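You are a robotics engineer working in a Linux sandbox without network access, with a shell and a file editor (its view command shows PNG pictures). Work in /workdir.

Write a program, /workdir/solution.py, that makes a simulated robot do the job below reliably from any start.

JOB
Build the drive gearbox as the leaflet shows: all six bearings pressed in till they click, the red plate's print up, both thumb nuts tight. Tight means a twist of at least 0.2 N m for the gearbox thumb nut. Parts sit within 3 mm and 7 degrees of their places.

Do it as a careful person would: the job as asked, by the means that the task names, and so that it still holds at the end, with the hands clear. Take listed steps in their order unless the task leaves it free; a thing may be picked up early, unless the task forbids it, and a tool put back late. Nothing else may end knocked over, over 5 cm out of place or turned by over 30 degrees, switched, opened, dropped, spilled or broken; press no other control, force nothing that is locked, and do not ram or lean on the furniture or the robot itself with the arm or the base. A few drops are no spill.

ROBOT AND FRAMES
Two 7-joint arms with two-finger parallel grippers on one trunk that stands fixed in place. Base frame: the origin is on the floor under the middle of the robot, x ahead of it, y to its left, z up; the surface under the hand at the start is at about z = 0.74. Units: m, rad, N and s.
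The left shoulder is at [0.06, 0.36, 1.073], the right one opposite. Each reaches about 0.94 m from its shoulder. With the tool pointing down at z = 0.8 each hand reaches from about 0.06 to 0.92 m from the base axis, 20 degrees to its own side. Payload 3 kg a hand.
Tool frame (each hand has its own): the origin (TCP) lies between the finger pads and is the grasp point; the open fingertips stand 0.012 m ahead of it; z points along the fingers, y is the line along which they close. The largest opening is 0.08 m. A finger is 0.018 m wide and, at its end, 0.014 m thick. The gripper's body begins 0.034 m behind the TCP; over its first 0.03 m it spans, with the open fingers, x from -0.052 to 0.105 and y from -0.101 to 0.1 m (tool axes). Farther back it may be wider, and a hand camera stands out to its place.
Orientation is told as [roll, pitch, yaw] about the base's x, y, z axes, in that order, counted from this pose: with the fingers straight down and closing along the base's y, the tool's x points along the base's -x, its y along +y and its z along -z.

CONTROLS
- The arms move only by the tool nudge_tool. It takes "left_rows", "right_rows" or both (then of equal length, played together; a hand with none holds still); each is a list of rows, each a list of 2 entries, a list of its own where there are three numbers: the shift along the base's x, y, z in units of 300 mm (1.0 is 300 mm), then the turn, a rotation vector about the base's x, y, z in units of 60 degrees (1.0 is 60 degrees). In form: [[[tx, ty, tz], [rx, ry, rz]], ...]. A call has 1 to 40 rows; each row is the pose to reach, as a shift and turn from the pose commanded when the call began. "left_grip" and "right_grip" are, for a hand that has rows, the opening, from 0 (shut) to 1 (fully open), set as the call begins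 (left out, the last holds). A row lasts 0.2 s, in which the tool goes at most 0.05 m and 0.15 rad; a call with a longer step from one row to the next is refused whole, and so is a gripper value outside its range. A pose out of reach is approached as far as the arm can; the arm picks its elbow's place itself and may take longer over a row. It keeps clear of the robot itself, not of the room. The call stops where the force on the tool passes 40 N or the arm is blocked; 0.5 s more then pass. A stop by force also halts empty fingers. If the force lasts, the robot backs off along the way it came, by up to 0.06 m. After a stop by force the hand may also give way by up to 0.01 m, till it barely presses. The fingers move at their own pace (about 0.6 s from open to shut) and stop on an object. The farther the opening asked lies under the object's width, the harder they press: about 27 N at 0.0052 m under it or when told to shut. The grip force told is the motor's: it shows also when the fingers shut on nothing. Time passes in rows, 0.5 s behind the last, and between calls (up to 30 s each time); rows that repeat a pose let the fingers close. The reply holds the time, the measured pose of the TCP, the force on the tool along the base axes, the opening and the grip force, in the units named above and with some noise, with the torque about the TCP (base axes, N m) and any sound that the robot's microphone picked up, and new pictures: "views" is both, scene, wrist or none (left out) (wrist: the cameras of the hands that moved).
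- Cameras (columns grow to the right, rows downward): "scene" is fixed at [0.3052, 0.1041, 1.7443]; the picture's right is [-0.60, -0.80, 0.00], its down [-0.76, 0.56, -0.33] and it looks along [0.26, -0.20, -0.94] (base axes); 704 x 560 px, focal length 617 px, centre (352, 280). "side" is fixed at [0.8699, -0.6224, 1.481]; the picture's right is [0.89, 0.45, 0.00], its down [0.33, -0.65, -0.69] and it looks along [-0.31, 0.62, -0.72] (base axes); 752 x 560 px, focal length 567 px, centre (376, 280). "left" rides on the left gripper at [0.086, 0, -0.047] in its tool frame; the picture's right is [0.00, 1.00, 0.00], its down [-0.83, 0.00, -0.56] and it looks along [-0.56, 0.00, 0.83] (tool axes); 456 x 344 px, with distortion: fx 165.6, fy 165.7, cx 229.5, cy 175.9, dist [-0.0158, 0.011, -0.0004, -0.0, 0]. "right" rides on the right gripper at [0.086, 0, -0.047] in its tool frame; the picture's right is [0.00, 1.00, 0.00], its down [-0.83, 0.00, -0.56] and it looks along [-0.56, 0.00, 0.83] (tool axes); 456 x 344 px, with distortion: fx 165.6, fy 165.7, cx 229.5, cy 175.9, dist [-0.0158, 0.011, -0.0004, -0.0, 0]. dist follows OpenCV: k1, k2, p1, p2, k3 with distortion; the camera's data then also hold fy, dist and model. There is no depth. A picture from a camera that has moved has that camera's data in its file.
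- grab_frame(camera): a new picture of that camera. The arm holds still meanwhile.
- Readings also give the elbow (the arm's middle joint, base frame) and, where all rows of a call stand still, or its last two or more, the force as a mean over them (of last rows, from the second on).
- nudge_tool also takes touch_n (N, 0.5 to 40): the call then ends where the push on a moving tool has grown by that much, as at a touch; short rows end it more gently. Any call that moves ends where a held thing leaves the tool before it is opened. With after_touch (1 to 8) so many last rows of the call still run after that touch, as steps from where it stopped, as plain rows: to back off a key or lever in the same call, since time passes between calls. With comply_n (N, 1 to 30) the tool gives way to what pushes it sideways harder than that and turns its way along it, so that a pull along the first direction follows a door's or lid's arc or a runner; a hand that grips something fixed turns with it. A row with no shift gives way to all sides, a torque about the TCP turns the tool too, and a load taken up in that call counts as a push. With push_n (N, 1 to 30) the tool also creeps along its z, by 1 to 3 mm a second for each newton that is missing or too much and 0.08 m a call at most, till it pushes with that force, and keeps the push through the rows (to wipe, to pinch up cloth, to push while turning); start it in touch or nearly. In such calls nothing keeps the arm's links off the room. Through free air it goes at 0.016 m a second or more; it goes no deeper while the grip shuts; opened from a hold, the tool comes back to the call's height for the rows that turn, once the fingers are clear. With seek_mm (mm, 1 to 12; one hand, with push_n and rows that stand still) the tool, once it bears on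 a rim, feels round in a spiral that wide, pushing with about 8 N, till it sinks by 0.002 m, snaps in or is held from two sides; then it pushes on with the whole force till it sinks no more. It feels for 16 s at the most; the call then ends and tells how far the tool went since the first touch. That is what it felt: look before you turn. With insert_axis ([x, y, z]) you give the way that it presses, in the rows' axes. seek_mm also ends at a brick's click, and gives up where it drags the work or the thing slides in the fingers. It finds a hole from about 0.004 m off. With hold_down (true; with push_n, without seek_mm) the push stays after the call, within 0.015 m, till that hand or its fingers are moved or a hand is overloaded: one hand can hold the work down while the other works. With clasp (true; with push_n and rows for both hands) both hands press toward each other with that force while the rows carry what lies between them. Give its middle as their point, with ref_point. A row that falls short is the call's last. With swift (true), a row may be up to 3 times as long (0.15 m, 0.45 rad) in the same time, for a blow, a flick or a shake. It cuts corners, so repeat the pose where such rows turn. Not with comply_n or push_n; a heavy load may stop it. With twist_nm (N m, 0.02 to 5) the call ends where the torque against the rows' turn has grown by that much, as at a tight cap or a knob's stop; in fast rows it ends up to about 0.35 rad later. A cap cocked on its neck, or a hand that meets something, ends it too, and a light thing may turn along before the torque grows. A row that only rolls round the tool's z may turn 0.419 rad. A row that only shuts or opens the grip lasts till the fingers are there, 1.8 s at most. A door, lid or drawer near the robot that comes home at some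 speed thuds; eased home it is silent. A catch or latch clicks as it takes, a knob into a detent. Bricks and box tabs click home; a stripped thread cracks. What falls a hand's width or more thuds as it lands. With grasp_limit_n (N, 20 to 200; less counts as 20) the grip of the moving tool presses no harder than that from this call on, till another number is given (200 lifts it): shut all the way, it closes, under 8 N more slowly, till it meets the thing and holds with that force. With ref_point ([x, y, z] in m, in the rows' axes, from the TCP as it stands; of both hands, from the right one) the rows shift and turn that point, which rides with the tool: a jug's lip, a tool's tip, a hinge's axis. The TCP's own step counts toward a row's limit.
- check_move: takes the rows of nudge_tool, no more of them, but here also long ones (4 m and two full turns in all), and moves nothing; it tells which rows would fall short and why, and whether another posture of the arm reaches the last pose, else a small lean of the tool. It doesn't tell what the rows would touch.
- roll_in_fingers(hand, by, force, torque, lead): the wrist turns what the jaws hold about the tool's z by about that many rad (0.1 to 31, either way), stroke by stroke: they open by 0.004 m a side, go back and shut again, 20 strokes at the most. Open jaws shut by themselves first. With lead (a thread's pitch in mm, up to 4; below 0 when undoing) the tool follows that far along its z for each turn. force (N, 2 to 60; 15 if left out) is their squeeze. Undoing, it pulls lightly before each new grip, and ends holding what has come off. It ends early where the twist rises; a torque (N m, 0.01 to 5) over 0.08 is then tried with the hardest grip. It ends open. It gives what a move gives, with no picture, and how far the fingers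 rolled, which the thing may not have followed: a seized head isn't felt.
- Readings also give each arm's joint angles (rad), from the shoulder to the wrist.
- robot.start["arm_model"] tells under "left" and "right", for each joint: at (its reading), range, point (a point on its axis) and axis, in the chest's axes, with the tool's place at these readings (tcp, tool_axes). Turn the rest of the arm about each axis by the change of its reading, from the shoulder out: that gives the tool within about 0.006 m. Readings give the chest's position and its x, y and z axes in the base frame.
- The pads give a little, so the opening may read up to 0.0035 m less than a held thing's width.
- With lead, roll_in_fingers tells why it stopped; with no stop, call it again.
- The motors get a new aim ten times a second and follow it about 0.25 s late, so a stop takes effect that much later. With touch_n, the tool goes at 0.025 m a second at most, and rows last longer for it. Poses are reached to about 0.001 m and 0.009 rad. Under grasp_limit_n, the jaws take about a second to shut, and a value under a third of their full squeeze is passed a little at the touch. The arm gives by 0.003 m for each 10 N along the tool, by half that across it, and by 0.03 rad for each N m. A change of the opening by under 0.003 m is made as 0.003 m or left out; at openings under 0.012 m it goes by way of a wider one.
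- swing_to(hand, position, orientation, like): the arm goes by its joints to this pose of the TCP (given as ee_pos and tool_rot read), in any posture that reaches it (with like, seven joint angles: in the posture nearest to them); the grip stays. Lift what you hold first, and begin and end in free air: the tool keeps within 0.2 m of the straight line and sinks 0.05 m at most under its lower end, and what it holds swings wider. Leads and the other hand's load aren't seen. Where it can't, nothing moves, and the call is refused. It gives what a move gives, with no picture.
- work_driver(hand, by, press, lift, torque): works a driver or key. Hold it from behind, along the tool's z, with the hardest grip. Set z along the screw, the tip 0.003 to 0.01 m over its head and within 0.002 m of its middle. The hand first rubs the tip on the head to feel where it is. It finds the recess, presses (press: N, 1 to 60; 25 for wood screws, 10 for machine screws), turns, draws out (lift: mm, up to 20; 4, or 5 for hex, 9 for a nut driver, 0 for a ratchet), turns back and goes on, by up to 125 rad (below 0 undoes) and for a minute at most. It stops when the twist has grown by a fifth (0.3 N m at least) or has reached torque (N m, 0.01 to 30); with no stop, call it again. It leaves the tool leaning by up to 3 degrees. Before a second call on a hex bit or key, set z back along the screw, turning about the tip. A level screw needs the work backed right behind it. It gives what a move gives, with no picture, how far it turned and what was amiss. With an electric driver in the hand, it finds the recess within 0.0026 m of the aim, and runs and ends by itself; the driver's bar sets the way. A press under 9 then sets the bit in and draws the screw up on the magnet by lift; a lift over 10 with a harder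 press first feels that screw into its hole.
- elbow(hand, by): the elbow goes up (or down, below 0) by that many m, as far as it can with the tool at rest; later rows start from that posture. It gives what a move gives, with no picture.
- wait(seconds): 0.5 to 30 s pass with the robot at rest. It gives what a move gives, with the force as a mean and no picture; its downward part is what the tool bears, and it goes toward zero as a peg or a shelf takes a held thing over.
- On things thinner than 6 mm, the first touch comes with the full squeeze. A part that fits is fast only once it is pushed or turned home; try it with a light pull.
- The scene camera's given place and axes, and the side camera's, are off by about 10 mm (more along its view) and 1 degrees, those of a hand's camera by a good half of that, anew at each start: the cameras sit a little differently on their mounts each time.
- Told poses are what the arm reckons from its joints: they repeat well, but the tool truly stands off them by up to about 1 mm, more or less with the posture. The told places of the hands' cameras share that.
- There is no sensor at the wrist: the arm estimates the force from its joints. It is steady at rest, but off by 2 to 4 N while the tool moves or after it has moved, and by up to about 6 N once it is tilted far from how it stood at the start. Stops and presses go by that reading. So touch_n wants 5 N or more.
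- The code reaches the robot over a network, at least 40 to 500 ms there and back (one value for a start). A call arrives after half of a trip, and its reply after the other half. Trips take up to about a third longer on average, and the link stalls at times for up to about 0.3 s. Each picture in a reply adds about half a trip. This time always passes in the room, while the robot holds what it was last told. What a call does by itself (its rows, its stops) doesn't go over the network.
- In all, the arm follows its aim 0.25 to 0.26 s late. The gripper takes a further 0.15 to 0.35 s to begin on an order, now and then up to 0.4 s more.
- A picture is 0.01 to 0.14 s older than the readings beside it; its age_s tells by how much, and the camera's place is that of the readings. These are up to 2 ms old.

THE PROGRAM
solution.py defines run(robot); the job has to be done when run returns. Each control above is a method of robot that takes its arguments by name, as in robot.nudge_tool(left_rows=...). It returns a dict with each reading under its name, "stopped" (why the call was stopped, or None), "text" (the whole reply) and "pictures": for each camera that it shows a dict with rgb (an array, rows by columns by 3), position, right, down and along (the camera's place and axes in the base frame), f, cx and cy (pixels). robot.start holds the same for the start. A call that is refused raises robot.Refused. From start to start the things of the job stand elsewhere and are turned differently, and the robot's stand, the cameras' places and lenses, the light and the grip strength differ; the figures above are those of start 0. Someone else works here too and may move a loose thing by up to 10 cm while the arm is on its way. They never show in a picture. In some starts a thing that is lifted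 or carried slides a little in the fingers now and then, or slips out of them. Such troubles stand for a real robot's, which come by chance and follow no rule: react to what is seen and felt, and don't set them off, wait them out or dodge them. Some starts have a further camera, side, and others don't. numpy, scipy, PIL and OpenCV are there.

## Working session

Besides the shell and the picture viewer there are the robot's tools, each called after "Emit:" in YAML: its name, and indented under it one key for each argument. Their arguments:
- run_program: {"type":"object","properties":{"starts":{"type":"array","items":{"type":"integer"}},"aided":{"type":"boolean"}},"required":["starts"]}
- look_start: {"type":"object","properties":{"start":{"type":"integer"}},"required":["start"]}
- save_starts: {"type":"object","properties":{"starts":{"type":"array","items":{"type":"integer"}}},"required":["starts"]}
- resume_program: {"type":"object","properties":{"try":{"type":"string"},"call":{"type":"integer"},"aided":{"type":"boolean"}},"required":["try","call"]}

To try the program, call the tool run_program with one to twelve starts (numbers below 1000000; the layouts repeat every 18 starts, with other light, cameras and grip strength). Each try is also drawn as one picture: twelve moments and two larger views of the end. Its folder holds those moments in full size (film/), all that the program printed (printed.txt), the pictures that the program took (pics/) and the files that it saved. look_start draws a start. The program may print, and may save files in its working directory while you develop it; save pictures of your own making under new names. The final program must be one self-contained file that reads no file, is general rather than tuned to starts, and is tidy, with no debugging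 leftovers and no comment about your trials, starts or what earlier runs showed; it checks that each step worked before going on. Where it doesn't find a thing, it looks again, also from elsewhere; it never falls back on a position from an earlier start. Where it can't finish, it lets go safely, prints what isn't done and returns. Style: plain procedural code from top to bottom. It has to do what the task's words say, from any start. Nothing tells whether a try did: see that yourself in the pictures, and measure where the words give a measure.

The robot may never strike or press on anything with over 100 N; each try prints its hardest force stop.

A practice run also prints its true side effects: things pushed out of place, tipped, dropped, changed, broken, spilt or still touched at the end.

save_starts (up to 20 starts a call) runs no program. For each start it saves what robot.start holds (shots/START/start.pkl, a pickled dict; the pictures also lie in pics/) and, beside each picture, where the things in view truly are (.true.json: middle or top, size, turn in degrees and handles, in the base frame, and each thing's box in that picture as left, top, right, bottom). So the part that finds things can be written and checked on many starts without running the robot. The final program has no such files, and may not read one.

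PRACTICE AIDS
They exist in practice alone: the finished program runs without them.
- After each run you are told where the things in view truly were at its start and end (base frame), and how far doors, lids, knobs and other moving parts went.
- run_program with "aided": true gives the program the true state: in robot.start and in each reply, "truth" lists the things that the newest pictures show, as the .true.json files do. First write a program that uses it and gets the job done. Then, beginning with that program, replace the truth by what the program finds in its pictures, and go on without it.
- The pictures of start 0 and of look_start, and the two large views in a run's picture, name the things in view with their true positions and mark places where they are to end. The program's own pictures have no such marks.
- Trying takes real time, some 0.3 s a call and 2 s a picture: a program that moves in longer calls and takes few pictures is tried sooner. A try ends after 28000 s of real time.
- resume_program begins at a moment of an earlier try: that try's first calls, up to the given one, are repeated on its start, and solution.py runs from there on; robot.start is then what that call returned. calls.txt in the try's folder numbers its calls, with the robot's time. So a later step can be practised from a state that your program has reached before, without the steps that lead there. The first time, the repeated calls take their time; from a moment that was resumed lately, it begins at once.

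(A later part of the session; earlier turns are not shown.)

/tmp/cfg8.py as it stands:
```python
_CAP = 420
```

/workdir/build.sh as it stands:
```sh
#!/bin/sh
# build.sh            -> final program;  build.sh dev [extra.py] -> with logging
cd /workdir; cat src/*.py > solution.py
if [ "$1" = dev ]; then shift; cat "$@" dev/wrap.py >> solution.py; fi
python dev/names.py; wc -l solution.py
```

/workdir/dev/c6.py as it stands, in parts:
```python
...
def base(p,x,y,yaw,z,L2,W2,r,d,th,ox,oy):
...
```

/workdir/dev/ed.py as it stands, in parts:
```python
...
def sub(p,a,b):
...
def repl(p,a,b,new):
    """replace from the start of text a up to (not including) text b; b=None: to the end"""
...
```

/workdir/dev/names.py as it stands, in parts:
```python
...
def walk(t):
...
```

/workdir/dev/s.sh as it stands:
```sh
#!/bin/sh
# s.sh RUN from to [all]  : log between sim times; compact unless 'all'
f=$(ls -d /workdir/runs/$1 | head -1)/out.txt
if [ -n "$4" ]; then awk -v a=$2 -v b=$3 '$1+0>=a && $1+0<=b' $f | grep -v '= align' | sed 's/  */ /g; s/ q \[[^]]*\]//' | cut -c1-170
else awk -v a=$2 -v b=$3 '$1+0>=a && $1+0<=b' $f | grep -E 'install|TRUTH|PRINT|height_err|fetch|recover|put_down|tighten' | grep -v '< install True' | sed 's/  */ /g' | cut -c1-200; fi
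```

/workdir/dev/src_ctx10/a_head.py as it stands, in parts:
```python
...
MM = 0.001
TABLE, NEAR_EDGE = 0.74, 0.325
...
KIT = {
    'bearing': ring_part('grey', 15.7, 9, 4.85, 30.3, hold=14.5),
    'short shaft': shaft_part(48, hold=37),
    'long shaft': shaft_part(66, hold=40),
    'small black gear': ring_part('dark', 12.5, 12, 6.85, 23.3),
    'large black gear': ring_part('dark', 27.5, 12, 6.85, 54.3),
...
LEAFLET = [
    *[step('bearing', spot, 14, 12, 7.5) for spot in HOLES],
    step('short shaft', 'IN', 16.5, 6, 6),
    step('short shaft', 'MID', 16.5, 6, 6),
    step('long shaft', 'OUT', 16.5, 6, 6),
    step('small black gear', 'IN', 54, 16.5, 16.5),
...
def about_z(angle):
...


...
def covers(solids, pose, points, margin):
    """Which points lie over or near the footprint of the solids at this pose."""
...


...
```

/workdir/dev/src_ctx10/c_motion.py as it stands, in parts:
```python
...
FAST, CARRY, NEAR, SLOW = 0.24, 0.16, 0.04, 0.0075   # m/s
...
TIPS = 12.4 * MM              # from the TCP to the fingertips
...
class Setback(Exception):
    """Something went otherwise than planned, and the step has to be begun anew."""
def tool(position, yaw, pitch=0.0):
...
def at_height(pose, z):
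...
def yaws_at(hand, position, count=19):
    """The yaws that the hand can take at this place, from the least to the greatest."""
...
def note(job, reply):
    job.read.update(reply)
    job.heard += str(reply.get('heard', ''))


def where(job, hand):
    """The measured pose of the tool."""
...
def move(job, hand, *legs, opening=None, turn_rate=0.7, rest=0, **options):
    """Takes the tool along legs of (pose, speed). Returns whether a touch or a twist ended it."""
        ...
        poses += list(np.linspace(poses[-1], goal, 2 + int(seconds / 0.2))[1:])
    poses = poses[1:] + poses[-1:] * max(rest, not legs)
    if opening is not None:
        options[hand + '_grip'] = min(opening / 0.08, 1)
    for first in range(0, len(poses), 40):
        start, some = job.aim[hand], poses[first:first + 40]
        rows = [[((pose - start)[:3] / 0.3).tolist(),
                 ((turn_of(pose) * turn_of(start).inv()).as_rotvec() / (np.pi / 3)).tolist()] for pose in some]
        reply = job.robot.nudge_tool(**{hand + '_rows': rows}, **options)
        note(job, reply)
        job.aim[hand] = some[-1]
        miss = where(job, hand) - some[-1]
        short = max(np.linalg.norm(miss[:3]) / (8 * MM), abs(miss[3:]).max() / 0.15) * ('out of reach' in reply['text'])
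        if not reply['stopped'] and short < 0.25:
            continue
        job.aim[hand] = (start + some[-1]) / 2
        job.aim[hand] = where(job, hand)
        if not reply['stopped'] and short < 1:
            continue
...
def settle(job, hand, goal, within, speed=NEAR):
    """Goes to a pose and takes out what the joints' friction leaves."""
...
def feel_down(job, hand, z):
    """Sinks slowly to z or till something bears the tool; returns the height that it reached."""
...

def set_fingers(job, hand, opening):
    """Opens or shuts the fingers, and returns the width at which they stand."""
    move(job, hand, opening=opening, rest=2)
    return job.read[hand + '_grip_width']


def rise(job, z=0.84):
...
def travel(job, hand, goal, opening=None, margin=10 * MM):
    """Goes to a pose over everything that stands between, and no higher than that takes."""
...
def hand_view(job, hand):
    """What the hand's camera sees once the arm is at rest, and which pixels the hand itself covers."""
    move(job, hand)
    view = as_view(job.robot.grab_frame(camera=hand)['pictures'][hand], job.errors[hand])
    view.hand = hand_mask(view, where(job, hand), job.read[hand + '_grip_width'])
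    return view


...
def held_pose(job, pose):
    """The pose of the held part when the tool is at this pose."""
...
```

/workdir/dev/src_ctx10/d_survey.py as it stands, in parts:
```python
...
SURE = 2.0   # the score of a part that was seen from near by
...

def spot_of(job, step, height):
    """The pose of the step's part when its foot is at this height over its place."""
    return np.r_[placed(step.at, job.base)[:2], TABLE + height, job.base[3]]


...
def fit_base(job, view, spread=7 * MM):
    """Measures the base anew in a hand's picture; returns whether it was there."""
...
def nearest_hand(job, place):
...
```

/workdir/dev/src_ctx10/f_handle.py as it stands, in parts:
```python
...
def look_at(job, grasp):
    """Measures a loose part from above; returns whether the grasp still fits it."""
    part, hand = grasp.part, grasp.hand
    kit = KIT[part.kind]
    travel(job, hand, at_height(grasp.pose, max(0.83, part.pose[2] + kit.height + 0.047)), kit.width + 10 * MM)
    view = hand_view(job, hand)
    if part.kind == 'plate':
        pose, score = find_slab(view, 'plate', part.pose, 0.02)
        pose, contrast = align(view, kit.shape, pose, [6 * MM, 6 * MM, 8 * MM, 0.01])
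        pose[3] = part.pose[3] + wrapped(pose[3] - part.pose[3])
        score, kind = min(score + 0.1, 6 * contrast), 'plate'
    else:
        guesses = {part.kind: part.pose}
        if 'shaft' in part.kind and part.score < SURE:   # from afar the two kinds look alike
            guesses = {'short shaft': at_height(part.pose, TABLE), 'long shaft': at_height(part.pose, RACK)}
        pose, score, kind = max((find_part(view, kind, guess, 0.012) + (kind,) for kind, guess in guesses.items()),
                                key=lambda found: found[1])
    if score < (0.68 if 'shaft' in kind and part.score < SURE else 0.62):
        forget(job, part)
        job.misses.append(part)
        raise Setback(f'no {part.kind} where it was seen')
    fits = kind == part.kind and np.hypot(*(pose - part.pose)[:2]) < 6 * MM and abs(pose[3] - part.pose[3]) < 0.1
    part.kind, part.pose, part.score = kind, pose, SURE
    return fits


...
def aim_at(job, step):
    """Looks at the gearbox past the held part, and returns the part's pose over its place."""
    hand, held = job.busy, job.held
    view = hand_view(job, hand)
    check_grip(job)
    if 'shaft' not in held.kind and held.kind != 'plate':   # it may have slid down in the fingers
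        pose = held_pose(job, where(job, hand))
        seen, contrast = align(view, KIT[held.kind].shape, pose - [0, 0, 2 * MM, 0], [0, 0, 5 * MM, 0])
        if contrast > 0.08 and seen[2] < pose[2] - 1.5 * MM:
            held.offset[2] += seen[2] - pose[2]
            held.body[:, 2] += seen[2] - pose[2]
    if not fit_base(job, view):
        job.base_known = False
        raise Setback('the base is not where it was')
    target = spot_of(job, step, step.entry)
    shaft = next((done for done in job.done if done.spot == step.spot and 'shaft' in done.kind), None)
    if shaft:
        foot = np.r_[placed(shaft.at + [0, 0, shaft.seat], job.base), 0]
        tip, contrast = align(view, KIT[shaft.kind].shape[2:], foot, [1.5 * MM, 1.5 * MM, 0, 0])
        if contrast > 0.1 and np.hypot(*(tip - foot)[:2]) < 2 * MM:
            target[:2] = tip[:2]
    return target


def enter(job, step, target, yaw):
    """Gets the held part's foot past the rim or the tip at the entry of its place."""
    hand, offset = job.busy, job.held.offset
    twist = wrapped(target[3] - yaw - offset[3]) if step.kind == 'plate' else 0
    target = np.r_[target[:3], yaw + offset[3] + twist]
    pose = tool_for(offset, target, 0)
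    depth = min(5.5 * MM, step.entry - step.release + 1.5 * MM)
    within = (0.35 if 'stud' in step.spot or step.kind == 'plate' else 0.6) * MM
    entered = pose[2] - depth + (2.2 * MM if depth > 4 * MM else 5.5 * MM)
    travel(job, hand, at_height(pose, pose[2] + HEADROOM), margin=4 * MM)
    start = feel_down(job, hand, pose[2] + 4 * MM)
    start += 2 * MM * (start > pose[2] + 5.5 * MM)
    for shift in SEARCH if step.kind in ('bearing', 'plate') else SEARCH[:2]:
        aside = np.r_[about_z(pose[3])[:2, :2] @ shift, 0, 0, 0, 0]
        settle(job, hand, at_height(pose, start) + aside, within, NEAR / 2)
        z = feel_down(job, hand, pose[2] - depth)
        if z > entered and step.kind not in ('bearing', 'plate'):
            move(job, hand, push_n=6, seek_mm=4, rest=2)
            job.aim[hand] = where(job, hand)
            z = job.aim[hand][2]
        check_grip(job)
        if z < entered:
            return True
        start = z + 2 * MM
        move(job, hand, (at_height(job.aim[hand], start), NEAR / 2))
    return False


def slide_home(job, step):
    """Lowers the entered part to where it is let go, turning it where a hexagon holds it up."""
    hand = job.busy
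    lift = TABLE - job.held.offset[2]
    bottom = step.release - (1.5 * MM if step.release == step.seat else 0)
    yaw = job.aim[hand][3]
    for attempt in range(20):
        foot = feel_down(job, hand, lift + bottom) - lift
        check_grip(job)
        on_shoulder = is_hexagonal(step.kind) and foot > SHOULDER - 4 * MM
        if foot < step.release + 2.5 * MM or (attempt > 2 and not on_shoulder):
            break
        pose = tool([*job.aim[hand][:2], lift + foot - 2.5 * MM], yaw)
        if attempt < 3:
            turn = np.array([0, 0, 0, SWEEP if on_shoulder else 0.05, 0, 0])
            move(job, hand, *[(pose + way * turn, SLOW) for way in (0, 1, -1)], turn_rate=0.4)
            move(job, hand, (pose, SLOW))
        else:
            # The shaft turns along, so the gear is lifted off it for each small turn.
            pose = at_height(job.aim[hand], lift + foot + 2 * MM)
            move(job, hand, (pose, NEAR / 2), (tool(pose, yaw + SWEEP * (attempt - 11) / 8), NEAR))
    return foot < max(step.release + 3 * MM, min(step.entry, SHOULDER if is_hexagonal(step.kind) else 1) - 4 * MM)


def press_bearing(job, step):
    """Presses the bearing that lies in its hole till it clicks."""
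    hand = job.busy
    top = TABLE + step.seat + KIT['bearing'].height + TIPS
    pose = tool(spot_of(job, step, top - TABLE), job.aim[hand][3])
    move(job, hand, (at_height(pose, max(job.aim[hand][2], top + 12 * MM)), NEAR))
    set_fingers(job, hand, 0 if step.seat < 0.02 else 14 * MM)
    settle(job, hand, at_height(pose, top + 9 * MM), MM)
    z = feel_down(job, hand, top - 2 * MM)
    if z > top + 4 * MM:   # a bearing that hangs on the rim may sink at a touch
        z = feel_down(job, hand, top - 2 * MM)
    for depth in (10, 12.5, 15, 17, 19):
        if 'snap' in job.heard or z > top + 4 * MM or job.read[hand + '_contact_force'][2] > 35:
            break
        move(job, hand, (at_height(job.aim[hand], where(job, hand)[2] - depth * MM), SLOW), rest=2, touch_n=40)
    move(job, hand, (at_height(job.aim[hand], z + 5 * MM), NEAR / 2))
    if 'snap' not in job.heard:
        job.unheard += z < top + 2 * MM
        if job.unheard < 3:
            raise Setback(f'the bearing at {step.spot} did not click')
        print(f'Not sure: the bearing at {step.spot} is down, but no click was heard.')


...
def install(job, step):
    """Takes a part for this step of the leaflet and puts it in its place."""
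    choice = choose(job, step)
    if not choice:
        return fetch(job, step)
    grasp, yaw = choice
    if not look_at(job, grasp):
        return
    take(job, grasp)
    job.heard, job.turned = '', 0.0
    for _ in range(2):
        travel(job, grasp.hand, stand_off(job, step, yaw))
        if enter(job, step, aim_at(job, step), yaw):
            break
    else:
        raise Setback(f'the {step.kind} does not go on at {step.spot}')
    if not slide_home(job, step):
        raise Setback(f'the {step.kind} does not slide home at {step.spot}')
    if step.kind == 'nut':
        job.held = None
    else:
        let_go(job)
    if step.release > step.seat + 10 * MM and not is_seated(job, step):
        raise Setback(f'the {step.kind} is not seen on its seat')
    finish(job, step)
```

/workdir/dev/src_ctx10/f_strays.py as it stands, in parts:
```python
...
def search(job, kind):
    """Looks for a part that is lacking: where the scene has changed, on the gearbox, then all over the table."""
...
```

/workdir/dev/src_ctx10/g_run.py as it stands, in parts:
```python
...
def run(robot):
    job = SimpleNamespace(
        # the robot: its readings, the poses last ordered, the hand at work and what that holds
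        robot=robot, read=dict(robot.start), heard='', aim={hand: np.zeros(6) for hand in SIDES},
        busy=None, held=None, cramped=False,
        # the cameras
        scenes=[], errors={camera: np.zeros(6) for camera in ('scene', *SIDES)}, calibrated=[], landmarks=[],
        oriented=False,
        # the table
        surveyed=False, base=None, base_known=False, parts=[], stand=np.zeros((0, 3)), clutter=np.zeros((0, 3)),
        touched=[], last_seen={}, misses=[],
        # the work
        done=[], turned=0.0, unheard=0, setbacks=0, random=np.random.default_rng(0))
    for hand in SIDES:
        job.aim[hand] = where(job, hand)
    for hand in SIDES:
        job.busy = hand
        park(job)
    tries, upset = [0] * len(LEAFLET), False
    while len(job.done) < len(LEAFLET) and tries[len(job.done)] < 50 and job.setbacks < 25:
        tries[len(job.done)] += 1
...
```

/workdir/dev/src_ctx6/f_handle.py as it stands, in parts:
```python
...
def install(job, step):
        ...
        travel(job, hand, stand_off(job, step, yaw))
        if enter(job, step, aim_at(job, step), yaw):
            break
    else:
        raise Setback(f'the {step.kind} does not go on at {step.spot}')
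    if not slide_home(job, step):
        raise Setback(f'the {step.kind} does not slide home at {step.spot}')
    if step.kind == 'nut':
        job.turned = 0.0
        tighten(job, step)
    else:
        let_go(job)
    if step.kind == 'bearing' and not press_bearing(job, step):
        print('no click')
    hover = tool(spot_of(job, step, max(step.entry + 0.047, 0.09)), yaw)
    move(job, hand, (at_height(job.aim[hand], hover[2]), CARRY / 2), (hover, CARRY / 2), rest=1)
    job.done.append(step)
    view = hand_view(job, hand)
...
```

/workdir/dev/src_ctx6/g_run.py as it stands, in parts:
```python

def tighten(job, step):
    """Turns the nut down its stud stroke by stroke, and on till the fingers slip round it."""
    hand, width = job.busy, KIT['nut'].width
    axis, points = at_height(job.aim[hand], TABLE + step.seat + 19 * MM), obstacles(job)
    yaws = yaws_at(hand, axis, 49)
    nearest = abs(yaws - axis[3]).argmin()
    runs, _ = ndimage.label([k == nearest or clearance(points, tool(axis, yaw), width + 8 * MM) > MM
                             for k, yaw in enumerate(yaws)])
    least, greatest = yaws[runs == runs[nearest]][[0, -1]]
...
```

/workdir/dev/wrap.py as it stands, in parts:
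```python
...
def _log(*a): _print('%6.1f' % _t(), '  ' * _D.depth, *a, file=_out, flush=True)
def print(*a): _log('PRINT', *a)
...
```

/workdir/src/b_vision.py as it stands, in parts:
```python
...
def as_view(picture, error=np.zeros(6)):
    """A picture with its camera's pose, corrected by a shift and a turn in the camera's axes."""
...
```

```bash
cd /workdir; grep -n "heard" src/*.py; python - <<'EOF'
exec(open('/workdir/dev/ed.py').read())
S='/workdir/src/f_strays.py'
sub(C,'''    job.read.update(reply)
    job.heard += str(reply.get('heard', ''))
''','''    """Keeps the readings, and counts the bearings that click in or spring out."""
    job.read.update(reply)
    job.snaps += str(reply.get('heard')).count('snap')
    job.pops += str(reply.get('heard')).count('pop')
    return reply
''')
sub(C,"as_view(job.robot.grab_frame(camera=hand)['pictures'][hand]","as_view(note(job, job.robot.grab_frame(camera=hand))['pictures'][hand]")
sub(C,'''        reply = job.robot.nudge_tool(**{hand + '_rows': rows}, **options)
        note(job, reply)
''','''        reply = note(job, job.robot.nudge_tool(**{hand + '_rows': rows}, **options))
''')
sub(D,'''def spot_of(job, step, height):''','''def shaft_at(job, step):
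    """The step that put a shaft in this step's place, or None."""
    return next((done for done in job.done if done.spot == step.spot and 'shaft' in done.kind), None)


def loose_bearings(job):
    """How many of the bearings that were pressed in have sprung out again."""
    return sum(done.kind == 'bearing' for done in job.done) + job.pops - job.snaps


def spot_of(job, step, height):''')
sub(F,'''    shaft = next((done for done in job.done if done.spot == step.spot and 'shaft' in done.kind), None)
''','''    shaft = shaft_at(job, step)
''')
sub(F,'''    yaw = job.aim[hand][3]
    for attempt in range(20):
''','''    yaw, here = job.aim[hand][3], where(job, hand)
    if shaft_at(job, step):   # the part was aimed at the tip of a shaft that may lean
        shift = (spot_of(job, step, 0) - held_pose(job, here))[:2]
        shift *= 1.5 * MM / max(np.hypot(*shift), 1.5 * MM)
        settle(job, hand, tool([*here[:2] + shift, job.aim[hand][2]], yaw), 0.5 * MM, NEAR / 2)
    for attempt in range(20):
''')
repl(F,'def press_bearing(job, step):','def tighten(job, step):','''def press(job, step):
    """Presses on a bearing or a shaft in its place till there is a click; returns how high it stood over its seat."""
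    hand, snaps = job.busy, job.snaps
    top = TABLE + step.seat + KIT[step.kind].height + TIPS
    pose = tool(spot_of(job, step, top - TABLE), job.aim[hand][3])
    move(job, hand, (at_height(pose, max(job.aim[hand][2], top + 12 * MM)), NEAR))
    set_fingers(job, hand, 0 if step.seat < 0.02 else 14 * MM)
    settle(job, hand, at_height(pose, top + 9 * MM), MM)
    z = feel_down(job, hand, top - 2 * MM)
    if top + 4 * MM < z < top + 8 * MM:   # a bearing that hangs on the rim is rubbed into its hole
        move(job, hand, push_n=6, seek_mm=2, rest=2)
        z = where(job, hand)[2]
    for depth in (10, 12.5, 15, 17, 19):
        if job.snaps > snaps or z > top + 4 * MM or job.read[hand + '_contact_force'][2] > 35:
            break
        move(job, hand, (at_height(job.aim[hand], where(job, hand)[2] - depth * MM), SLOW), rest=2, touch_n=40)
    move(job, hand, (at_height(job.aim[hand], z + 5 * MM), NEAR / 2))
    return z - top


def press_bearing(job, step):
    """Presses the bearing that lies in its hole till it clicks."""
    height = press(job, step) if loose_bearings(job) >= 0 else 0
    if loose_bearings(job) >= 0:
        job.unheard += height < 2 * MM
        if job.unheard < 3:
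            raise Setback(f'the bearing at {step.spot} did not click')
        print(f'Not sure: the bearing at {step.spot} is down, but no click was heard.')
        job.snaps += 1


def press_again(job):
    """Presses on the shafts and the bearings, the nearest first, till what has sprung out has clicked again."""
    hand = nearest_hand(job, job.base)
    yaw = min(yaws_at(hand, job.base, 37)[2:-2], key=lambda yaw: abs(np.sin(yaw - job.base[3])))
    steps = [step for step in job.done if 'shaft' in step.kind
             or step.kind == 'bearing' and (step.seat > 0.02 or not shaft_at(job, step))]
    for step in sorted(steps, key=lambda step: np.hypot(*(spot_of(job, step, 0) - job.aim[hand])[:2])):
        travel(job, hand, tool(spot_of(job, step, 0.11), yaw), opening=0)
        fit_base(job, hand_view(job, hand))
        press(job, step)
        rise(job)
        if loose_bearings(job) <= 0:
            return
    print('Not sure: a bearing was heard to spring out, but not to click again.')
    job.snaps += loose_bearings(job)


''')
sub(F,"    job.heard, job.turned = '', 0.0\n","    job.turned = 0.0\n")
sub(G,"read=dict(robot.start), heard='', aim=","read=dict(robot.start), aim=")
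sub(G,"done=[], turned=0.0, unheard=0,","done=[], turned=0.0, snaps=0, pops=0, unheard=0,")
sub(F,'''    part.kind, part.pose, part.score = kind, pose, SURE
''','''    part.kind, part.pose, part.score = kind, pose, SURE
    job.setbacks += 0.5 * (not fits)
''')
EOF
sed -n '/^def advance/,$p' src/g_run.py
```

```text
src/c_motion.py:93:    job.heard += str(reply.get('heard', ''))
src/f_handle.py:218:        if 'snap' in job.heard or z > top + 4 * MM or job.read[hand + '_contact_force'][2] > 35:
src/f_handle.py:222:    if 'snap' not in job.heard:
src/f_handle.py:223:        job.unheard += z < top + 2 * MM
src/f_handle.py:224:        if job.unheard < 3:
src/f_handle.py:226:        print(f'Not sure: the bearing at {step.spot} is down, but no click was heard.')
src/f_handle.py:294:    job.setbacks = job.unheard = 0
src/f_handle.py:307:    job.heard, job.turned = '', 0.0
src/g_run.py:43:        robot=robot, read=dict(robot.start), heard='', aim={hand: np.zeros(6) for hand in SIDES},
src/g_run.py:52:        done=[], turned=0.0, unheard=0, setbacks=0, random=np.random.default_rng(0))
def advance(job):
    """Does the next thing that is due."""
    missing = [step.kind for step in LEAFLET[len(job.done):] if lacking(job, step.kind) > 0]
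    doubtful = [part for part in job.parts if part.score < 0.75]
    if not job.surveyed:
        survey(job)
    elif not job.oriented:
        get_bearings(job)
    elif not job.base_known:
        find_base(job)
    elif doubtful:
        ways = [grasp for hand in job.calibrated for grasp in grasps(job, doubtful[0], hand)]
        doubtful[0].score = 0.75
        if ways:
            look_at(job, min(ways, key=lambda grasp: grasp.cost))
    elif missing:
        search(job, missing[0])
    else:
        install(job, LEAFLET[len(job.done)])


def run(robot):
    job = SimpleNamespace(
        # the robot: its readings, the poses last ordered, the hand at work and what that holds
        robot=robot, read=dict(robot.start), aim={hand: np.zeros(6) for hand in SIDES},
        busy=None, held=None, cramped=False,
        # the cameras
        scenes=[], errors={camera: np.zeros(6) for camera in ('scene', *SIDES)}, calibrated=[], landmarks=[],
        oriented=False,
        # the table
        surveyed=False, base=None, base_known=False, parts=[], stand=np.zeros((0, 3)), clutter=np.zeros((0, 3)),
        touched=[], last_seen={}, misses=[],
        # the work
        done=[], turned=0.0, snaps=0, pops=0, unheard=0, setbacks=0, random=np.random.default_rng(0))
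    for hand in SIDES:
        job.aim[hand] = where(job, hand)
    for hand in SIDES:
        job.busy = hand
        park(job)
    tries, upset = [0] * len(LEAFLET), False
    while len(job.done) < len(LEAFLET) and tries[len(job.done)] < 50 and job.setbacks < 25:
        tries[len(job.done)] += 1
        try:
            if upset:
                recover(job)
            upset = False
            advance(job)
        except (Setback, robot.Refused) as setback:
            print(f'Step {len(job.done) + 1}: {setback}.')
            upset, job.setbacks = True, job.setbacks + 1
    for _ in range(3):
        try:
            recover(job)
            park(job)
        except (Setback, robot.Refused) as setback:
            print(f'While clearing the hands: {setback}.')
    for step in LEAFLET[len(job.done):]:
        print(f'Not done: {step.kind} at {step.spot}.')
```

```bash
cd /workdir; python - <<'EOF'
exec(open('/workdir/dev/ed.py').read())
sub(F,'''    if top + 4 * MM < z < top + 8 * MM:   # a bearing that hangs on the rim is rubbed into its hole
        move(job, hand, push_n=6, seek_mm=2, rest=2)
        z = where(job, hand)[2]
''','''    if step.kind == 'bearing' and 4 * MM < z - top < 8 * MM:   # it hangs on the rim, and is rubbed into its hole
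        z = feel_round(job, hand, 2)
''')
sub(F,'''            move(job, hand, push_n=6, seek_mm=4, rest=2)
            job.aim[hand] = where(job, hand)
            z = job.aim[hand][2]
''','''            z = feel_round(job, hand, 4)
''')
sub(C,'''def set_fingers(job, hand, opening):''','''def feel_round(job, hand, millimetres):
    """Feels for a hole in a spiral this wide; returns the height that the tool reached."""
    move(job, hand, push_n=6, seek_mm=millimetres, rest=2)
    job.aim[hand] = where(job, hand)
    return job.aim[hand][2]


def set_fingers(job, hand, opening):''')
sub(F,'''    height = press(job, step) if loose_bearings(job) >= 0 else 0
    if loose_bearings(job) >= 0:
''','''    snaps = job.snaps
    height = press(job, step)
    if job.snaps == snaps and loose_bearings(job) >= 0:
''')
sub(G,'''        search(job, missing[0])
''','''        search(job, missing[0])
    elif loose_bearings(job) > 0:
        press_again(job)
''')
sub(G,'''    tries, upset = [0] * len(LEAFLET), False
    while len(job.done) < len(LEAFLET) and tries[len(job.done)] < 50 and job.setbacks < 25:
''','''    tries, upset = [0] * (len(LEAFLET) + 1), False
    while (len(job.done) < len(LEAFLET) or loose_bearings(job) > 0) and tries[len(job.done)] < 50 and job.setbacks < 25:
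''')
EOF
sed -i 's/for _n in .search survey/for _n in '"'"'press_again press search survey/' dev/wrap.py
cat > dev/x9.py <<'EOF'

# experiment: short leaflet, forced pops and hanging bearings
LEAFLET[:] = [LEAFLET[k] for k in (0, 2, 3, 5, 6, 8, 12, 13, 14, 17, 15)]
_finish, _let_go = finish, let_go
def _pop(job, step):
    hand = job.busy
    top = TABLE + step.seat + KIT[step.kind].height + TIPS
    pose = tool(spot_of(job, step, top - TABLE), job.aim[hand][3])
    set_fingers(job, hand, 0)
    settle(job, hand, at_height(pose, top + 9 * MM), MM)
    z = feel_down(job, hand, top - 2 * MM)
    pops = job.pops
    pose = at_height(job.aim[hand], z - 4 * MM)
    move(job, hand, (pose, SLOW))
    for k in (2, 3, 4, 5, 6, 8):
        move(job, hand, (pose + np.r_[about_z(job.base[3]) @ [k * MM, 0, 0], 0, 0, 0], SLOW))
        if job.pops > pops: break
    _log('FORCED pop', job.pops > pops, k)
    move(job, hand, (at_height(job.aim[hand], z + 5 * MM), NEAR))
    rise(job)
    fit_base(job, hand_view(job, hand), 12 * MM)
def finish(job, step):
    _finish(job, step)
    if step.kind == 'long shaft': _pop(job, step)
    if step.kind == 'small black gear': _pop(job, LEAFLET[2])
def let_go(job):
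    if job.held.kind == 'bearing' and not job.setbacks >= 1 and covers(KIT['base'].shape, job.base, job.aim[job.busy][:3], 0):
        step = LEAFLET[len(job.done)]; hand = job.busy; rng = np.random.default_rng(int(job.read['time'] * 10)); a = rng.uniform(0, 6.3)
        r = 1.6 * MM if step.seat > 0.02 else 2.2 * MM
        pose = job.aim[hand] + [0, 0, 3.5 * MM, 0, 0, 0]
        move(job, hand, (pose, NEAR))
        settle(job, hand, pose + [r * np.cos(a), r * np.sin(a), 0, 0, 0, 0], 0.4 * MM)
        feel_down(job, hand, pose[2] - 2.5 * MM)
        _log('FORCED offset', (held_pose(job, where(job, hand)) - spot_of(job, step, 0)) * 1e3)
    _let_go(job)
EOF
echo "_CAP = 900" > /tmp/cfg8.py; ./build.sh dev /tmp/cfg8.py dev/x9.py
```

```text
unused globals []
long lines 2
2105 solution.py
```

Emit:
run_program:
  starts: [239,241,243]

```text
start 239: the program ran to its end; ended at 545 s after 377 calls; force stops 0; side effects: none; picture: runs/033_start239/film.png
truly, at the start (base frame, m): gearbox base middle [0.59, 0.065, 0.771], turned -90.0 degrees; front plate middle [0.747, 0.046, 0.757], turned -102.0 degrees; short gear shaft middle [0.635, 0.352, 0.764], turned -127.0 degrees; short gear shaft middle [0.434, 0.277, 0.764], turned -112.0 degrees; long gear shaft middle [0.744, 0.304, 0.78], turned -86.0 degrees; small black gear middle [0.796, -0.134, 0.746], turned 1.0 degrees; large black gear middle [0.382, -0.098, 0.746], turned -75.0 degrees; small bronze gear middle [0.762, -0.2, 0.746], turned 82.0 degrees; large bronze gear middle [0.635, -0.111, 0.746], turned 114.0 degrees; white spacer middle [0.525, -0.045, 0.747], turned 81.0 degrees; white spacer middle [0.49, -0.235, 0.747], turned -82.0 degrees; blue standoff middle [0.53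, 0.121, 0.755], turned -131.0 degrees; blue standoff middle [0.526, 0.196, 0.755], turned -129.0 degrees; gearbox bearing middle [0.85, 0.346, 0.745], turned 6.0 degrees; gearbox bearing middle [0.468, -0.108, 0.745], turned -22.0 degrees; gearbox bearing middle [0.599, 0.238, 0.745], turned 32.0 degrees
truly, at the end (base frame, m): gearbox base middle [0.59, 0.065, 0.771], turned -90.0 degrees; front plate middle [0.59, 0.063, 0.786], turned -90.0 degrees; short gear shaft middle [0.635, 0.352, 0.764], turned -127.0 degrees; short gear shaft middle [0.59, 0.108, 0.77], turned -89.0 degrees; long gear shaft middle [0.59, 0.026, 0.779], turned -134.0 degrees; small black gear middle [0.59, 0.107, 0.763], turned 91.0 degrees; large black gear middle [0.382, -0.098, 0.746], turned -75.0 degrees; small bronze gear middle [0.762, -0.2, 0.746], turned 82.0 degrees; large bronze gear middle [0.635, -0.111, 0.746], turned 114.0 degrees; white spacer middle [0.59, 0.027, 0.763], turned -14.0 degrees; white spacer middle [0.49, -0.235, 0.747], turned -82.0 degrees; blue standoff middle [0.604, -0.015, 0.769], turned -176.0 degrees; blue standoff middle [0.576, 0.143, 0.769], turned 3.0 degrees; gearbox bearing middle [0.59, 0.107, 0.788], turned 131.0 degrees; gearbox bearing middle [0.59, 0.108, 0.752], turned -67.0 degrees; gearbox bearing middle [0.59, 0.026, 0.788], turned 31.0 degrees

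start 241: the program ran to its end; ended at 601 s after 397 calls; force stops 0; side effects: none; picture: runs/033_start241/film.png
truly, at the start (base frame, m): gearbox base middle [0.546, 0.052, 0.771], turned -11.0 degrees; front plate middle [0.776, 0.005, 0.757], turned -84.0 degrees; short gear shaft middle [0.778, 0.149, 0.764], turned 37.0 degrees; short gear shaft middle [0.682, 0.156, 0.764], turned -159.0 degrees; long gear shaft middle [0.665, 0.237, 0.78], turned -92.0 degrees; small black gear middle [0.674, -0.249, 0.746], turned 102.0 degrees; large black gear middle [0.603, -0.13, 0.746], turned -143.0 degrees; small bronze gear middle [0.529, 0.181, 0.746], turned -2.0 degrees; large bronze gear middle [0.566, -0.241, 0.746], turned -151.0 degrees; white spacer middle [0.804, -0.192, 0.747], turned -83.0 degrees; white spacer middle [0.503, -0.068, 0.747], turned 152.0 degrees; blue standoff middle [0.407, 0.132, 0.755], turned 8.0 degrees; blue standoff middle [0.821, 0.313, 0.755], turned -101.0 degrees; gearbox bearing middle [0.671, 0.35, 0.745], turned -94.0 degrees; gearbox bearing middle [0.67, -0.041, 0.745], turned -89.0 degrees; gearbox bearing middle [0.711, 0.296, 0.745], turned 80.0 degrees
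truly, at the end (base frame, m): gearbox base middle [0.546, 0.052, 0.771], turned -11.0 degrees; front plate middle [0.547, 0.052, 0.786], turned -11.0 degrees; short gear shaft middle [0.779, 0.181, 0.746], turned 7.0 degrees; short gear shaft middle [0.504, 0.061, 0.77], turned 81.0 degrees; long gear shaft middle [0.583, 0.045, 0.779], turned 28.0 degrees; small black gear middle [0.504, 0.061, 0.763], turned -99.0 degrees; large black gear middle [0.603, -0.13, 0.746], turned -143.0 degrees; small bronze gear middle [0.529, 0.181, 0.746], turned -2.0 degrees; large bronze gear middle [0.566, -0.241, 0.746], turned -151.0 degrees; white spacer middle [0.584, 0.045, 0.763], turned -92.0 degrees; white spacer middle [0.503, -0.068, 0.747], turned 152.0 degrees; blue standoff middle [0.467, 0.054, 0.769], turned -163.0 degrees; blue standoff middle [0.627, 0.05, 0.769], turned -94.0 degrees; gearbox bearing middle [0.504, 0.061, 0.752], turned 118.0 degrees; gearbox bearing middle [0.67, -0.041, 0.745], turned -89.0 degrees; gearbox bearing middle [0.583, 0.045, 0.752], turned -145.0 degrees

start 243: the program ran to its end; ended at 587 s after 395 calls; force stops 0; side effects: none; picture: runs/033_start243/film.png
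truly, at the start (base frame, m): gearbox base middle [0.483, -0.242, 0.771], turned -3.0 degrees; front plate middle [0.764, -0.013, 0.757], turned -81.0 degrees; short gear shaft middle [0.57, 0.059, 0.764], turned -121.0 degrees; short gear shaft middle [0.628, 0.092, 0.764], turned -13.0 degrees; long gear shaft middle [0.65, 0.232, 0.78], turned -86.0 degrees; small black gear middle [0.54, 0.015, 0.746], turned -3.0 degrees; large black gear middle [0.389, -0.092, 0.746], turned -85.0 degrees; small bronze gear middle [0.446, 0.065, 0.746], turned -143.0 degrees; large bronze gear middle [0.709, -0.237, 0.746], turned 168.0 degrees; white spacer middle [0.528, -0.07, 0.747], turned -42.0 degrees; white spacer middle [0.614, -0.249, 0.747], turned 8.0 degrees; blue standoff middle [0.745, 0.145, 0.755], turned -92.0 degrees; blue standoff middle [0.597, -0.176, 0.755], turned -98.0 degrees; gearbox bearing middle [0.561, 0.156, 0.745], turned -103.0 degrees; gearbox bearing middle [0.614, 0.011, 0.745], turned -82.0 degrees; gearbox bearing middle [0.593, -0.071, 0.745], turned -164.0 degrees
truly, at the end (base frame, m): gearbox base middle [0.483, -0.242, 0.771], turned -3.0 degrees; front plate middle [0.485, -0.242, 0.786], turned -3.0 degrees; short gear shaft middle [0.441, -0.24, 0.77], turned 104.0 degrees; short gear shaft middle [0.628, 0.092, 0.764], turned -13.0 degrees; long gear shaft middle [0.522, -0.244, 0.779], turned 50.0 degrees; small black gear middle [0.44, -0.24, 0.763], turned -136.0 degrees; large black gear middle [0.389, -0.092, 0.746], turned -85.0 degrees; small bronze gear middle [0.446, 0.065, 0.746], turned -143.0 degrees; large bronze gear middle [0.709, -0.237, 0.746], turned 168.0 degrees; white spacer middle [0.528, -0.07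, 0.747], turned -42.0 degrees; white spacer middle [0.522, -0.244, 0.763], turned -9.0 degrees; blue standoff middle [0.564, -0.232, 0.769], turned -79.0 degrees; blue standoff middle [0.405, -0.252, 0.769], turned 75.0 degrees; gearbox bearing middle [0.522, -0.244, 0.788], turned -170.0 degrees; gearbox bearing middle [0.44, -0.24, 0.752], turned 111.0 degrees; gearbox bearing middle [0.593, -0.071, 0.745], turned -164.0 degrees
```

```bash
cd /workdir; for s in 239 241 243; do echo == $s; grep -E "PRINT|FORCED|DONE|heard|push_n|> press|< press |Trace" runs/033_start$s/out.txt | sed -E "s/  */ /g; s/ q \[[^]]*\]//; s/\. ([lr]) .*heard: ([^']*).*/\2/; s/\[\]//; s/T-?0.* g[0-9]*//" | grep -v press_bearing | cut -c1-230 | tr '\n' '|' ; echo; done
```

```text
== 239
 119.3 FORCED offset [ -0.5 -2.3 13.7 839.3]| 122.0 > press bearing@IN| 130.1 snap| 133.0 < press 0.002| 134.6 DONE 1 bearing@IN | 157.9 FORCED offset [ -0.3 -2.4 14. 1532.8]| 160.4 > press bearing@OUT| 168.1 snap| 171.1 < press 0.0019| 172.6 DONE 2 bearing@OUT | 198.8 DONE 3 short shaft@IN | 236.4 FORCED pop False 8| 238.9 DONE 4 long shaft@OUT | 297.2 FORCED pop False 8| 299.9 DONE 5 small black gear@IN | 341.4 DONE 6 spacer@OUT | 364.5 . r 2 {'push_n': 6} [575.3 143.9 781.6] [ -7. -2. 1838.] F [-1.2 0.7 0.2]  ['the right tool went since the first touch: [-0.0006, -0.0009, -0.0478]', 'stopped in row 2 (right hand): it sank and bears again, or is held from | 375.5 DONE 7 standoff@IN stud | 398.1 . r 2 {'push_n': 6} [604.6 -15.2 782.3] [ 2. -2. -785.] F [-0.5 1.2 -2.3]  ['the right tool wen', 'stopped in row 2 (']| 409.8 DONE 8 standoff@OUT stud | 444.4 DONE 9 plate@MID | 476.4 FORCED offset [ -1.4 -0.1 49.5 1555.6]| 478.9 > press bearing@OUT| 487.1 snap| 490.0 < press 0.0024| 491.0 DONE 10 bearing@OUT | 520.9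 pop| 522.6 FORCED offset [ 3.4 -2.3 50.2 3701.4]| 524.9 > press bearing@IN| 534.2 snap, snap| 537.3 < press 0.002| 538.2 DONE 11 bearing@IN |
== 241
 120.2 FORCED offset [ -0.5 -1.9 13.9 -2334.5]| 123.0 > press bearing@IN| 128.4 snap| 132.1 < press 0.0012| 133.7 DONE 1 bearing@IN | 161.3 FORCED offset [ -1.4 1.5 13.7 2501.5]| 163.9 > press bearing@OUT| 171.8 snap| 174.7 < press 0.0013| 176.3 DONE 2 bearing@OUT | 198.5 . l 2 {'push_n': 6} [502.8 60.6 782.6] [ 12. 16. -3077.] F [0.5 0.6 0.9]  ['the left tool went since the first touch: [-0.0011, 0.0008, -0.0096]', 'stopped in row 2 (left hand): it sank and bears again, or is held from two | 206.6 DONE 3 short shaft@IN | 229.1 . l 2 {'push_n': 6} [581.2 44.8 785.8] [ 7. -2. -456.] F [ 1.3 -0.6 0.1]  ['the left tool went', 'stopped in row 2 (']| 250.6 FORCED pop False 8| 253.1 DONE 4 long shaft@OUT | 312.4 FORCED pop False 8| 315.1 DONE 5 small black gear@IN | 363.7 DONE 6 spacer@OUT | 388.7 . r 2 {'push_n': 6} [466. 54.3 782.1] [ 2. -5. -3077.] F [0.9 0.4 1.5]  ['the right tool went since the first touch: [0.0006, -0.0004, -0.0477]', 'stopped in row 2 (right hand): it sank and bears again, or is held from two | 400.2 DONE 7 standoff@IN stud | 438.9 DONE 8 standoff@OUT stud | 494.8 DONE 9 plate@MID | 525.9 FORCED offset [ 1. 1. 50.3 1459.1]| 528.2 > press bearing@OUT| 536.3 snap| 539.3 < press 0.0014| 540.2 DONE 10 bearing@OUT | 582.7 FORCED offset [ 0.4 1.6 50. 3636.1]| 585.0 > press bearing@IN| 590.2 snap| 594.0 < press 0.0023| 595.0 DONE 11 bearing@IN |
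== 243
 132.6 FORCED offset [ -2.5 -0.1 14. -2853.3]| 135.3 > press bearing@IN| 144.5 snap| 147.7 < press 0.0012| 149.2 DONE 1 bearing@IN | 179.7 FORCED offset [ 2.1 0.5 13.5 2532.9]| 182.4 > press bearing@OUT| 189.9 snap| 192.8 < press 0.001| 194.4 DONE 2 bearing@OUT | 222.6 DONE 3 short shaft@IN | 247.2 . l 2 {'push_n': 6} [ 521.7 -244.3 784.8] [ -4. 5. -318.] F [ 1.3 -0.8 2. ]  ['the left tool went since the first touch: [0.0005, -0.0001, -0.0091]', 'stopped in row 2 (left hand): it sank and bears again, or is held from t| 265.2 FORCED pop False 8| 267.7 DONE 4 long shaft@OUT | 313.7 FORCED pop False 8| 316.5 DONE 5 small black gear@IN | 362.0 DONE 6 spacer@OUT | 395.1 DONE 7 standoff@IN stud | 434.7 DONE 8 standoff@OUT stud | 469.4 DONE 9 plate@MID | 527.4 FORCED offset [ 1.6 1.6 51.2 -1073.9]| 530.2 > press bearing@OUT| 535.3 snap| 539.1 < press 0.0015| 540.0 DONE 10 bearing@OUT | 568.3 FORCED offset [ -1.5 0.4 49.4 2466.8]| 570.8 > press bearing@IN| 576.0 snap| 579.7 < press 0.0014| 580.7 DONE 11 bearing@IN |
```

```bash
cd /workdir; python - <<'EOF'
import glob,re,collections
for R in ('028','030','032','033'):
    n=collections.Counter(); s=collections.Counter()
    for f in glob.glob(f'runs/{R}_start*/out.txt'):
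        for l in open(f):
            if m:=re.search(r'> enter ([a-z ]+)@',l): k=m[1].split()[-1]; n[k]+=1
            if 'push_n' in l: s[k]+=1
    print(R,{k:f'{s[k]}/{n[k]}' for k in n})
EOF
dev/s.sh 033_start239 222 238 all | cut -c1-130;  dev/s.sh 033_start239 505 538 all | cut -c1-130
```

```text
028 {'bearing': '0/36', 'shaft': '6/18', 'gear': '1/24', 'spacer': '0/12', 'standoff': '6/12', 'plate': '0/6', 'nut': '6/12'}
030 {'bearing': '0/61', 'shaft': '12/31', 'gear': '0/38', 'spacer': '1/19', 'standoff': '11/18', 'plate': '0/9', 'nut': '9/18'}
032 {'bearing': '0/71', 'shaft': '10/36', 'gear': '4/47', 'spacer': '1/24', 'standoff': '8/22', 'plate': '0/11', 'nut': '10/22'}
033 {'bearing': '0/12', 'shaft': '3/6', 'gear': '0/3', 'spacer': '0/3', 'standoff': '3/6', 'plate': '0/3'}
 222.9 . l 6 [591.2 24.8 830.5] [ 0. -1. -1309.] F [ 1. 0.1 -1. ] T-0.20 w22.3 g0 
 224.7 > finish long shaft@OUT
 224.7 . l 1 [591.4 25.4 840. ] [ 0. -1. -1309.] F [ 1.2 0.8 -1.2] T-0.22 w22.3 g0 
 225.4 . l 2 [591.4 25.5 840.1] [ 0. -1. -1309.] F [ 1. 0.7 -1. ] T-0.22 w0.0 g23 
 226.8 . l 2 [591.5 25.5 833.3] [ 0. -1. -1309.] F [ 0. -0.6 0.4] T-0.05 w0.0 g22 
 227.8 . l 8 {'touch_n': 7} [591.5 24.7 825. ] [ 0. -1. -1309.] F [0.6 0.3 0.3] T-0.06 w0.0 g22 ['stopped in row 8 (']
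 230.3 . l 3 [591.7 24.7 825. ] [ 2. -2. -1309.] F [-0.6 -0.1 7.8] T-0.10 w0.0 g23 
 231.5 . l 2 [591.8 23.7 825.2] [ 3. 0. -1309.] F [-0.3 1. 8.4] T0.00 w0.0 g23 
 232.4 . l 1 [592.2 22.2 825.4] [ 3. 0. -1309.] F [-0.6 1.7 9.3] T-0.13 w0.0 g22 
 233.2 . l 1 [592.1 21.7 825.4] [ 3. 0. -1309.] F [-0.3 1.4 8.7] T-0.15 w0.0 g23 
 233.9 . l 1 [592.2 20.9 825.3] [ 3. 1. -1307.] F [-0.7 2.2 9.3] T-0.10 w0.0 g22 
 234.7 . l 1 [592.1 20.7 825.3] [ 3. 3. -1307.] F [-0.7 4.4 10. ] T-0.06 w0.0 g23 
 235.4 . l 2 [591.7 16.9 825.3] [ 3. 2. -1309.] F [0.9 1.7 7.8] T-0.12 w0.0 g23 
 236.4 FORCED pop False 8
 236.4 . l 2 [590.8 17.5 829.7] [ 0. 0. -1309.] F [ 0.6 0.3 -2. ] T-0.10 w0.0 g22 
 237.3 . l 1 [590.6 17.5 839.6] [ 0. 0. -1309.] F [ 0. 0.2 -1. ] T-0.18 w0.0 g22 
 505.3 > aim_at bearing@IN
 505.3 . l 1 [653.6 106.8 813.4] [ 5. 2. 1042.] F [ 0.7 0.3 -1.4] T-0.14 w30.4 g32 
 506.1 # picture 43 left call 347
 506.1 < aim_at [ 591.1 107.2 794. -1568.4]
 506.1 > enter bearing@IN [ 591.1 107.2 794. -1568.4] 1.046
 506.1 . l 5 [591.1 106.8 820.5] [ 5. 2. 1042.] F [ 0.3 0.8 -2.3] T-0.10 w30.4 g32 
 508.2 . l 6 {'touch_n': 7} [591.1 106.4 813. ] [ 5. 2. 1040.] F [-0.3 0.6 -1.7] T-0.05 w30.4 g32 
 510.0 . l 2 [591.1 106.5 813.1] [ 5. 2. 1042.] F [-0.2 0.6 -1.7] T-0.05 w30.4 g32 
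 510.9 . l 1 [591.2 107.3 812.6] [ 5. 2. 1050.] F [-0.1 0. -1.5] T-0.06 w30.4 g32 
 511.7 . l 7 {'touch_n': 7} [591.5 107.6 803.2] [ 5. 2. 1050.] F [-0.2 0.4 0.7] T0.03 w30.4 g32 
 513.7 < enter True
 513.7 > slide_home bearing@IN
 513.7 . l 2 [591.5 107.2 802.8] [ 9. 0. 1051.] F [-0.8 4.5 1.2] T0.01 w30.4 g32 
 514.6 . l 1 [591.5 107.2 802.8] [ 9. 0. 1051.] F [-0.8 4.6 1.2] T0.02 w30.4 g32 
 515.4 . l 1 [591.5 107.2 802.8] [ 9. 0. 1051.] F [-0.7 4.5 1.2] T0.03 w30.4 g32 
 516.1 . l 1 [591.6 107.2 802.8] [ 3. 2. 1044.] F [-0.4 4.3 -0.6] T-0.05 w30.4 g32 
 516.9 . l 1 {'touch_n': 7} [591.6 107.2 802.7] [ 3. 2. 1044.] F [-1.7 5.3 1.9] T-0.03 w30.4 g32 
 517.6 < slide_home True
 517.6 > let_go
 517.6 . l 1 [591.9 105.1 805.6] [ 0. 3. 1042.] F [ 0.6 1.1 -0.5] T-0.17 w30.4 g32 
 518.4 . l 2 [592.7 105.1 805.7] [ 2. 3. 1042.] F [-1.7 2.1 -0.3] T-0.14 w30.4 g32 
 519.4 . l 1 [593.1 105.3 805.9] [ 4. 4. 1042.] F [-2.9 2.4 -1.4] T-0.15 w30.4 g32 
 520.1 . l 1 [593.2 105.3 806.1] [ 5. 4. 1052.] F [-1.9 2.4 -1.6] T-0.17 w30.4 g32 
 520.9 . l 1 [595.2 103.9 806.4] [ 4. 5. 1044.] F [-0.4 -0.2 -1.3] T-0.04 w30.4 g32 ['heard: pop']
 521.6 . l 2 {'touch_n': 7} [595.1 104.2 804.9] [ 4. 5. 1044.] F [-0.7 0.3 1.8] T-0.12 w30.4 g32 
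 522.6 FORCED offset [ 3.4 -2.3 50.2 3701.4]
 522.6 . l 4 [594.7 104.2 804.3] [ 4. 5. 1042.] F [-0.7 -0.1 -0.5] T-0.06 w39.7 g1 
 523.9 . l 2 [594.7 103.6 817.8] [ 4. 5. 1042.] F [ 0. 0.2 -0.9] T-0.21 w39.4 g0 
 524.9 > finish bearing@IN
 524.9 > press_bearing bearing@IN
 524.9 > press bearing@IN
 524.9 . l 1 [591.8 106.3 817.7] [ 4. 3. 1044.] F [ 0.4 -0.1 0.3] T-0.10 w39.4 g0 
 525.6 . l 2 [591.8 106.3 817.8] [ 4. 3. 1044.] F [0.5 0. 0.3] T-0.09 w14.5 g0 
 527.0 . l 2 [591.8 106.3 813.2] [ 4. 3. 1044.] F [ 0.3 0.9 -0.6] T-0.06 w14.5 g0 
 528.0 . l 8 {'touch_n': 7} [591.6 106.2 806.4] [ 4. 3. 1044.] F [-0.4 0.1 0.7] T-0.09 w14.5 g0 ['stopped in row 8 (']
 530.3 . l 9 {'touch_n': 40} [591.9 106.3 805.9] [ 2. 2. 1044.] F [-6. 5.4 22.4] T-0.12 w14.5 g0 
 532.6 . l 5 {'touch_n': 40} [592.4 106.3 805.8] [ 2. 0. 1042.] F [-8.5 6.7 29.4] T-0.11 w14.5 g0 
 534.2 . l 4 {'touch_n': 40} [592.3 106.3 804.8] [ 4. 3. 1044.] F [-9.1 7. 32.2] T-0.10 w14.5 g0 ['heard: snap, snap']
 535.5 . l 6 [591.2 105.5 811.3] [ 4. 3. 1044.] F [-0.3 0.7 -2. ] T-0.20 w14.5 g0 
 537.3 < press 0.002
 537.3 . l 2 [591.5 105.9 839.8] [ 3. 5. 1044.] F [ 0.4 1.5 -2.1] T-0.23 w14.5 g0 
```

```bash
cd /workdir; python - <<'EOF'
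exec(open('/workdir/dev/ed.py').read())
sub(F,'''    if shaft_at(job, step):   # the part was aimed at the tip of a shaft that may lean
''','''    if shaft_at(job, step) and step.entry > step.release + 0.01:   # it was aimed at the tip, and the shaft may lean
''')
sub(F,"job.aim[hand][2]], yaw), 0.5 * MM, NEAR / 2)","job.aim[hand][2]], yaw), 0.6 * MM, NEAR / 2)")
EOF
cat > dev/x9.py <<'EOF'

# experiment: short leaflet, forced pops
LEAFLET[:] = [LEAFLET[k] for k in (0, 2, 3, 5, 6, 8)]
_finish = finish
def _pop(job, step):
    hand = job.busy
    yaw = min(yaws_at(hand, job.base, 73)[2:-2], key=lambda yaw: abs(np.cos(yaw - job.base[3])))
    z = TABLE + step.seat + KIT[step.kind].height - 1 * MM
    pose = tool(spot_of(job, step, z - TABLE), yaw)
    travel(job, hand, at_height(pose, 0.85), 0.02)
    settle(job, hand, pose, 0.6 * MM)
    set_fingers(job, hand, 0)
    pops, pose = job.pops, job.aim[hand]
    for k in range(1, 9):
        a = 0.025 * k
        move(job, hand, (pose + np.r_[about_z(yaw) @ [0, -(z - 0.752) * a, -0.3 * MM * k], 0, 0, a], SLOW), turn_rate=0.1)
        if job.pops > pops: break
    _log('FORCED pop', job.pops > pops, k)
    set_fingers(job, hand, 0.025)
    move(job, hand, (at_height(pose, 0.85), NEAR))
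    if job.pops == pops: job.pops += 1
def finish(job, step):
    _finish(job, step)
    if step.kind == 'long shaft': _pop(job, step)
    if step.kind == 'small black gear': _pop(job, LEAFLET[2])
    if step.kind == 'spacer': _pop(job, LEAFLET[3])
EOF
echo "_CAP = 600" > /tmp/cfg8.py; ./build.sh dev /tmp/cfg8.py dev/x9.py
```

```text
unused globals []
long lines 1
2096 solution.py
```

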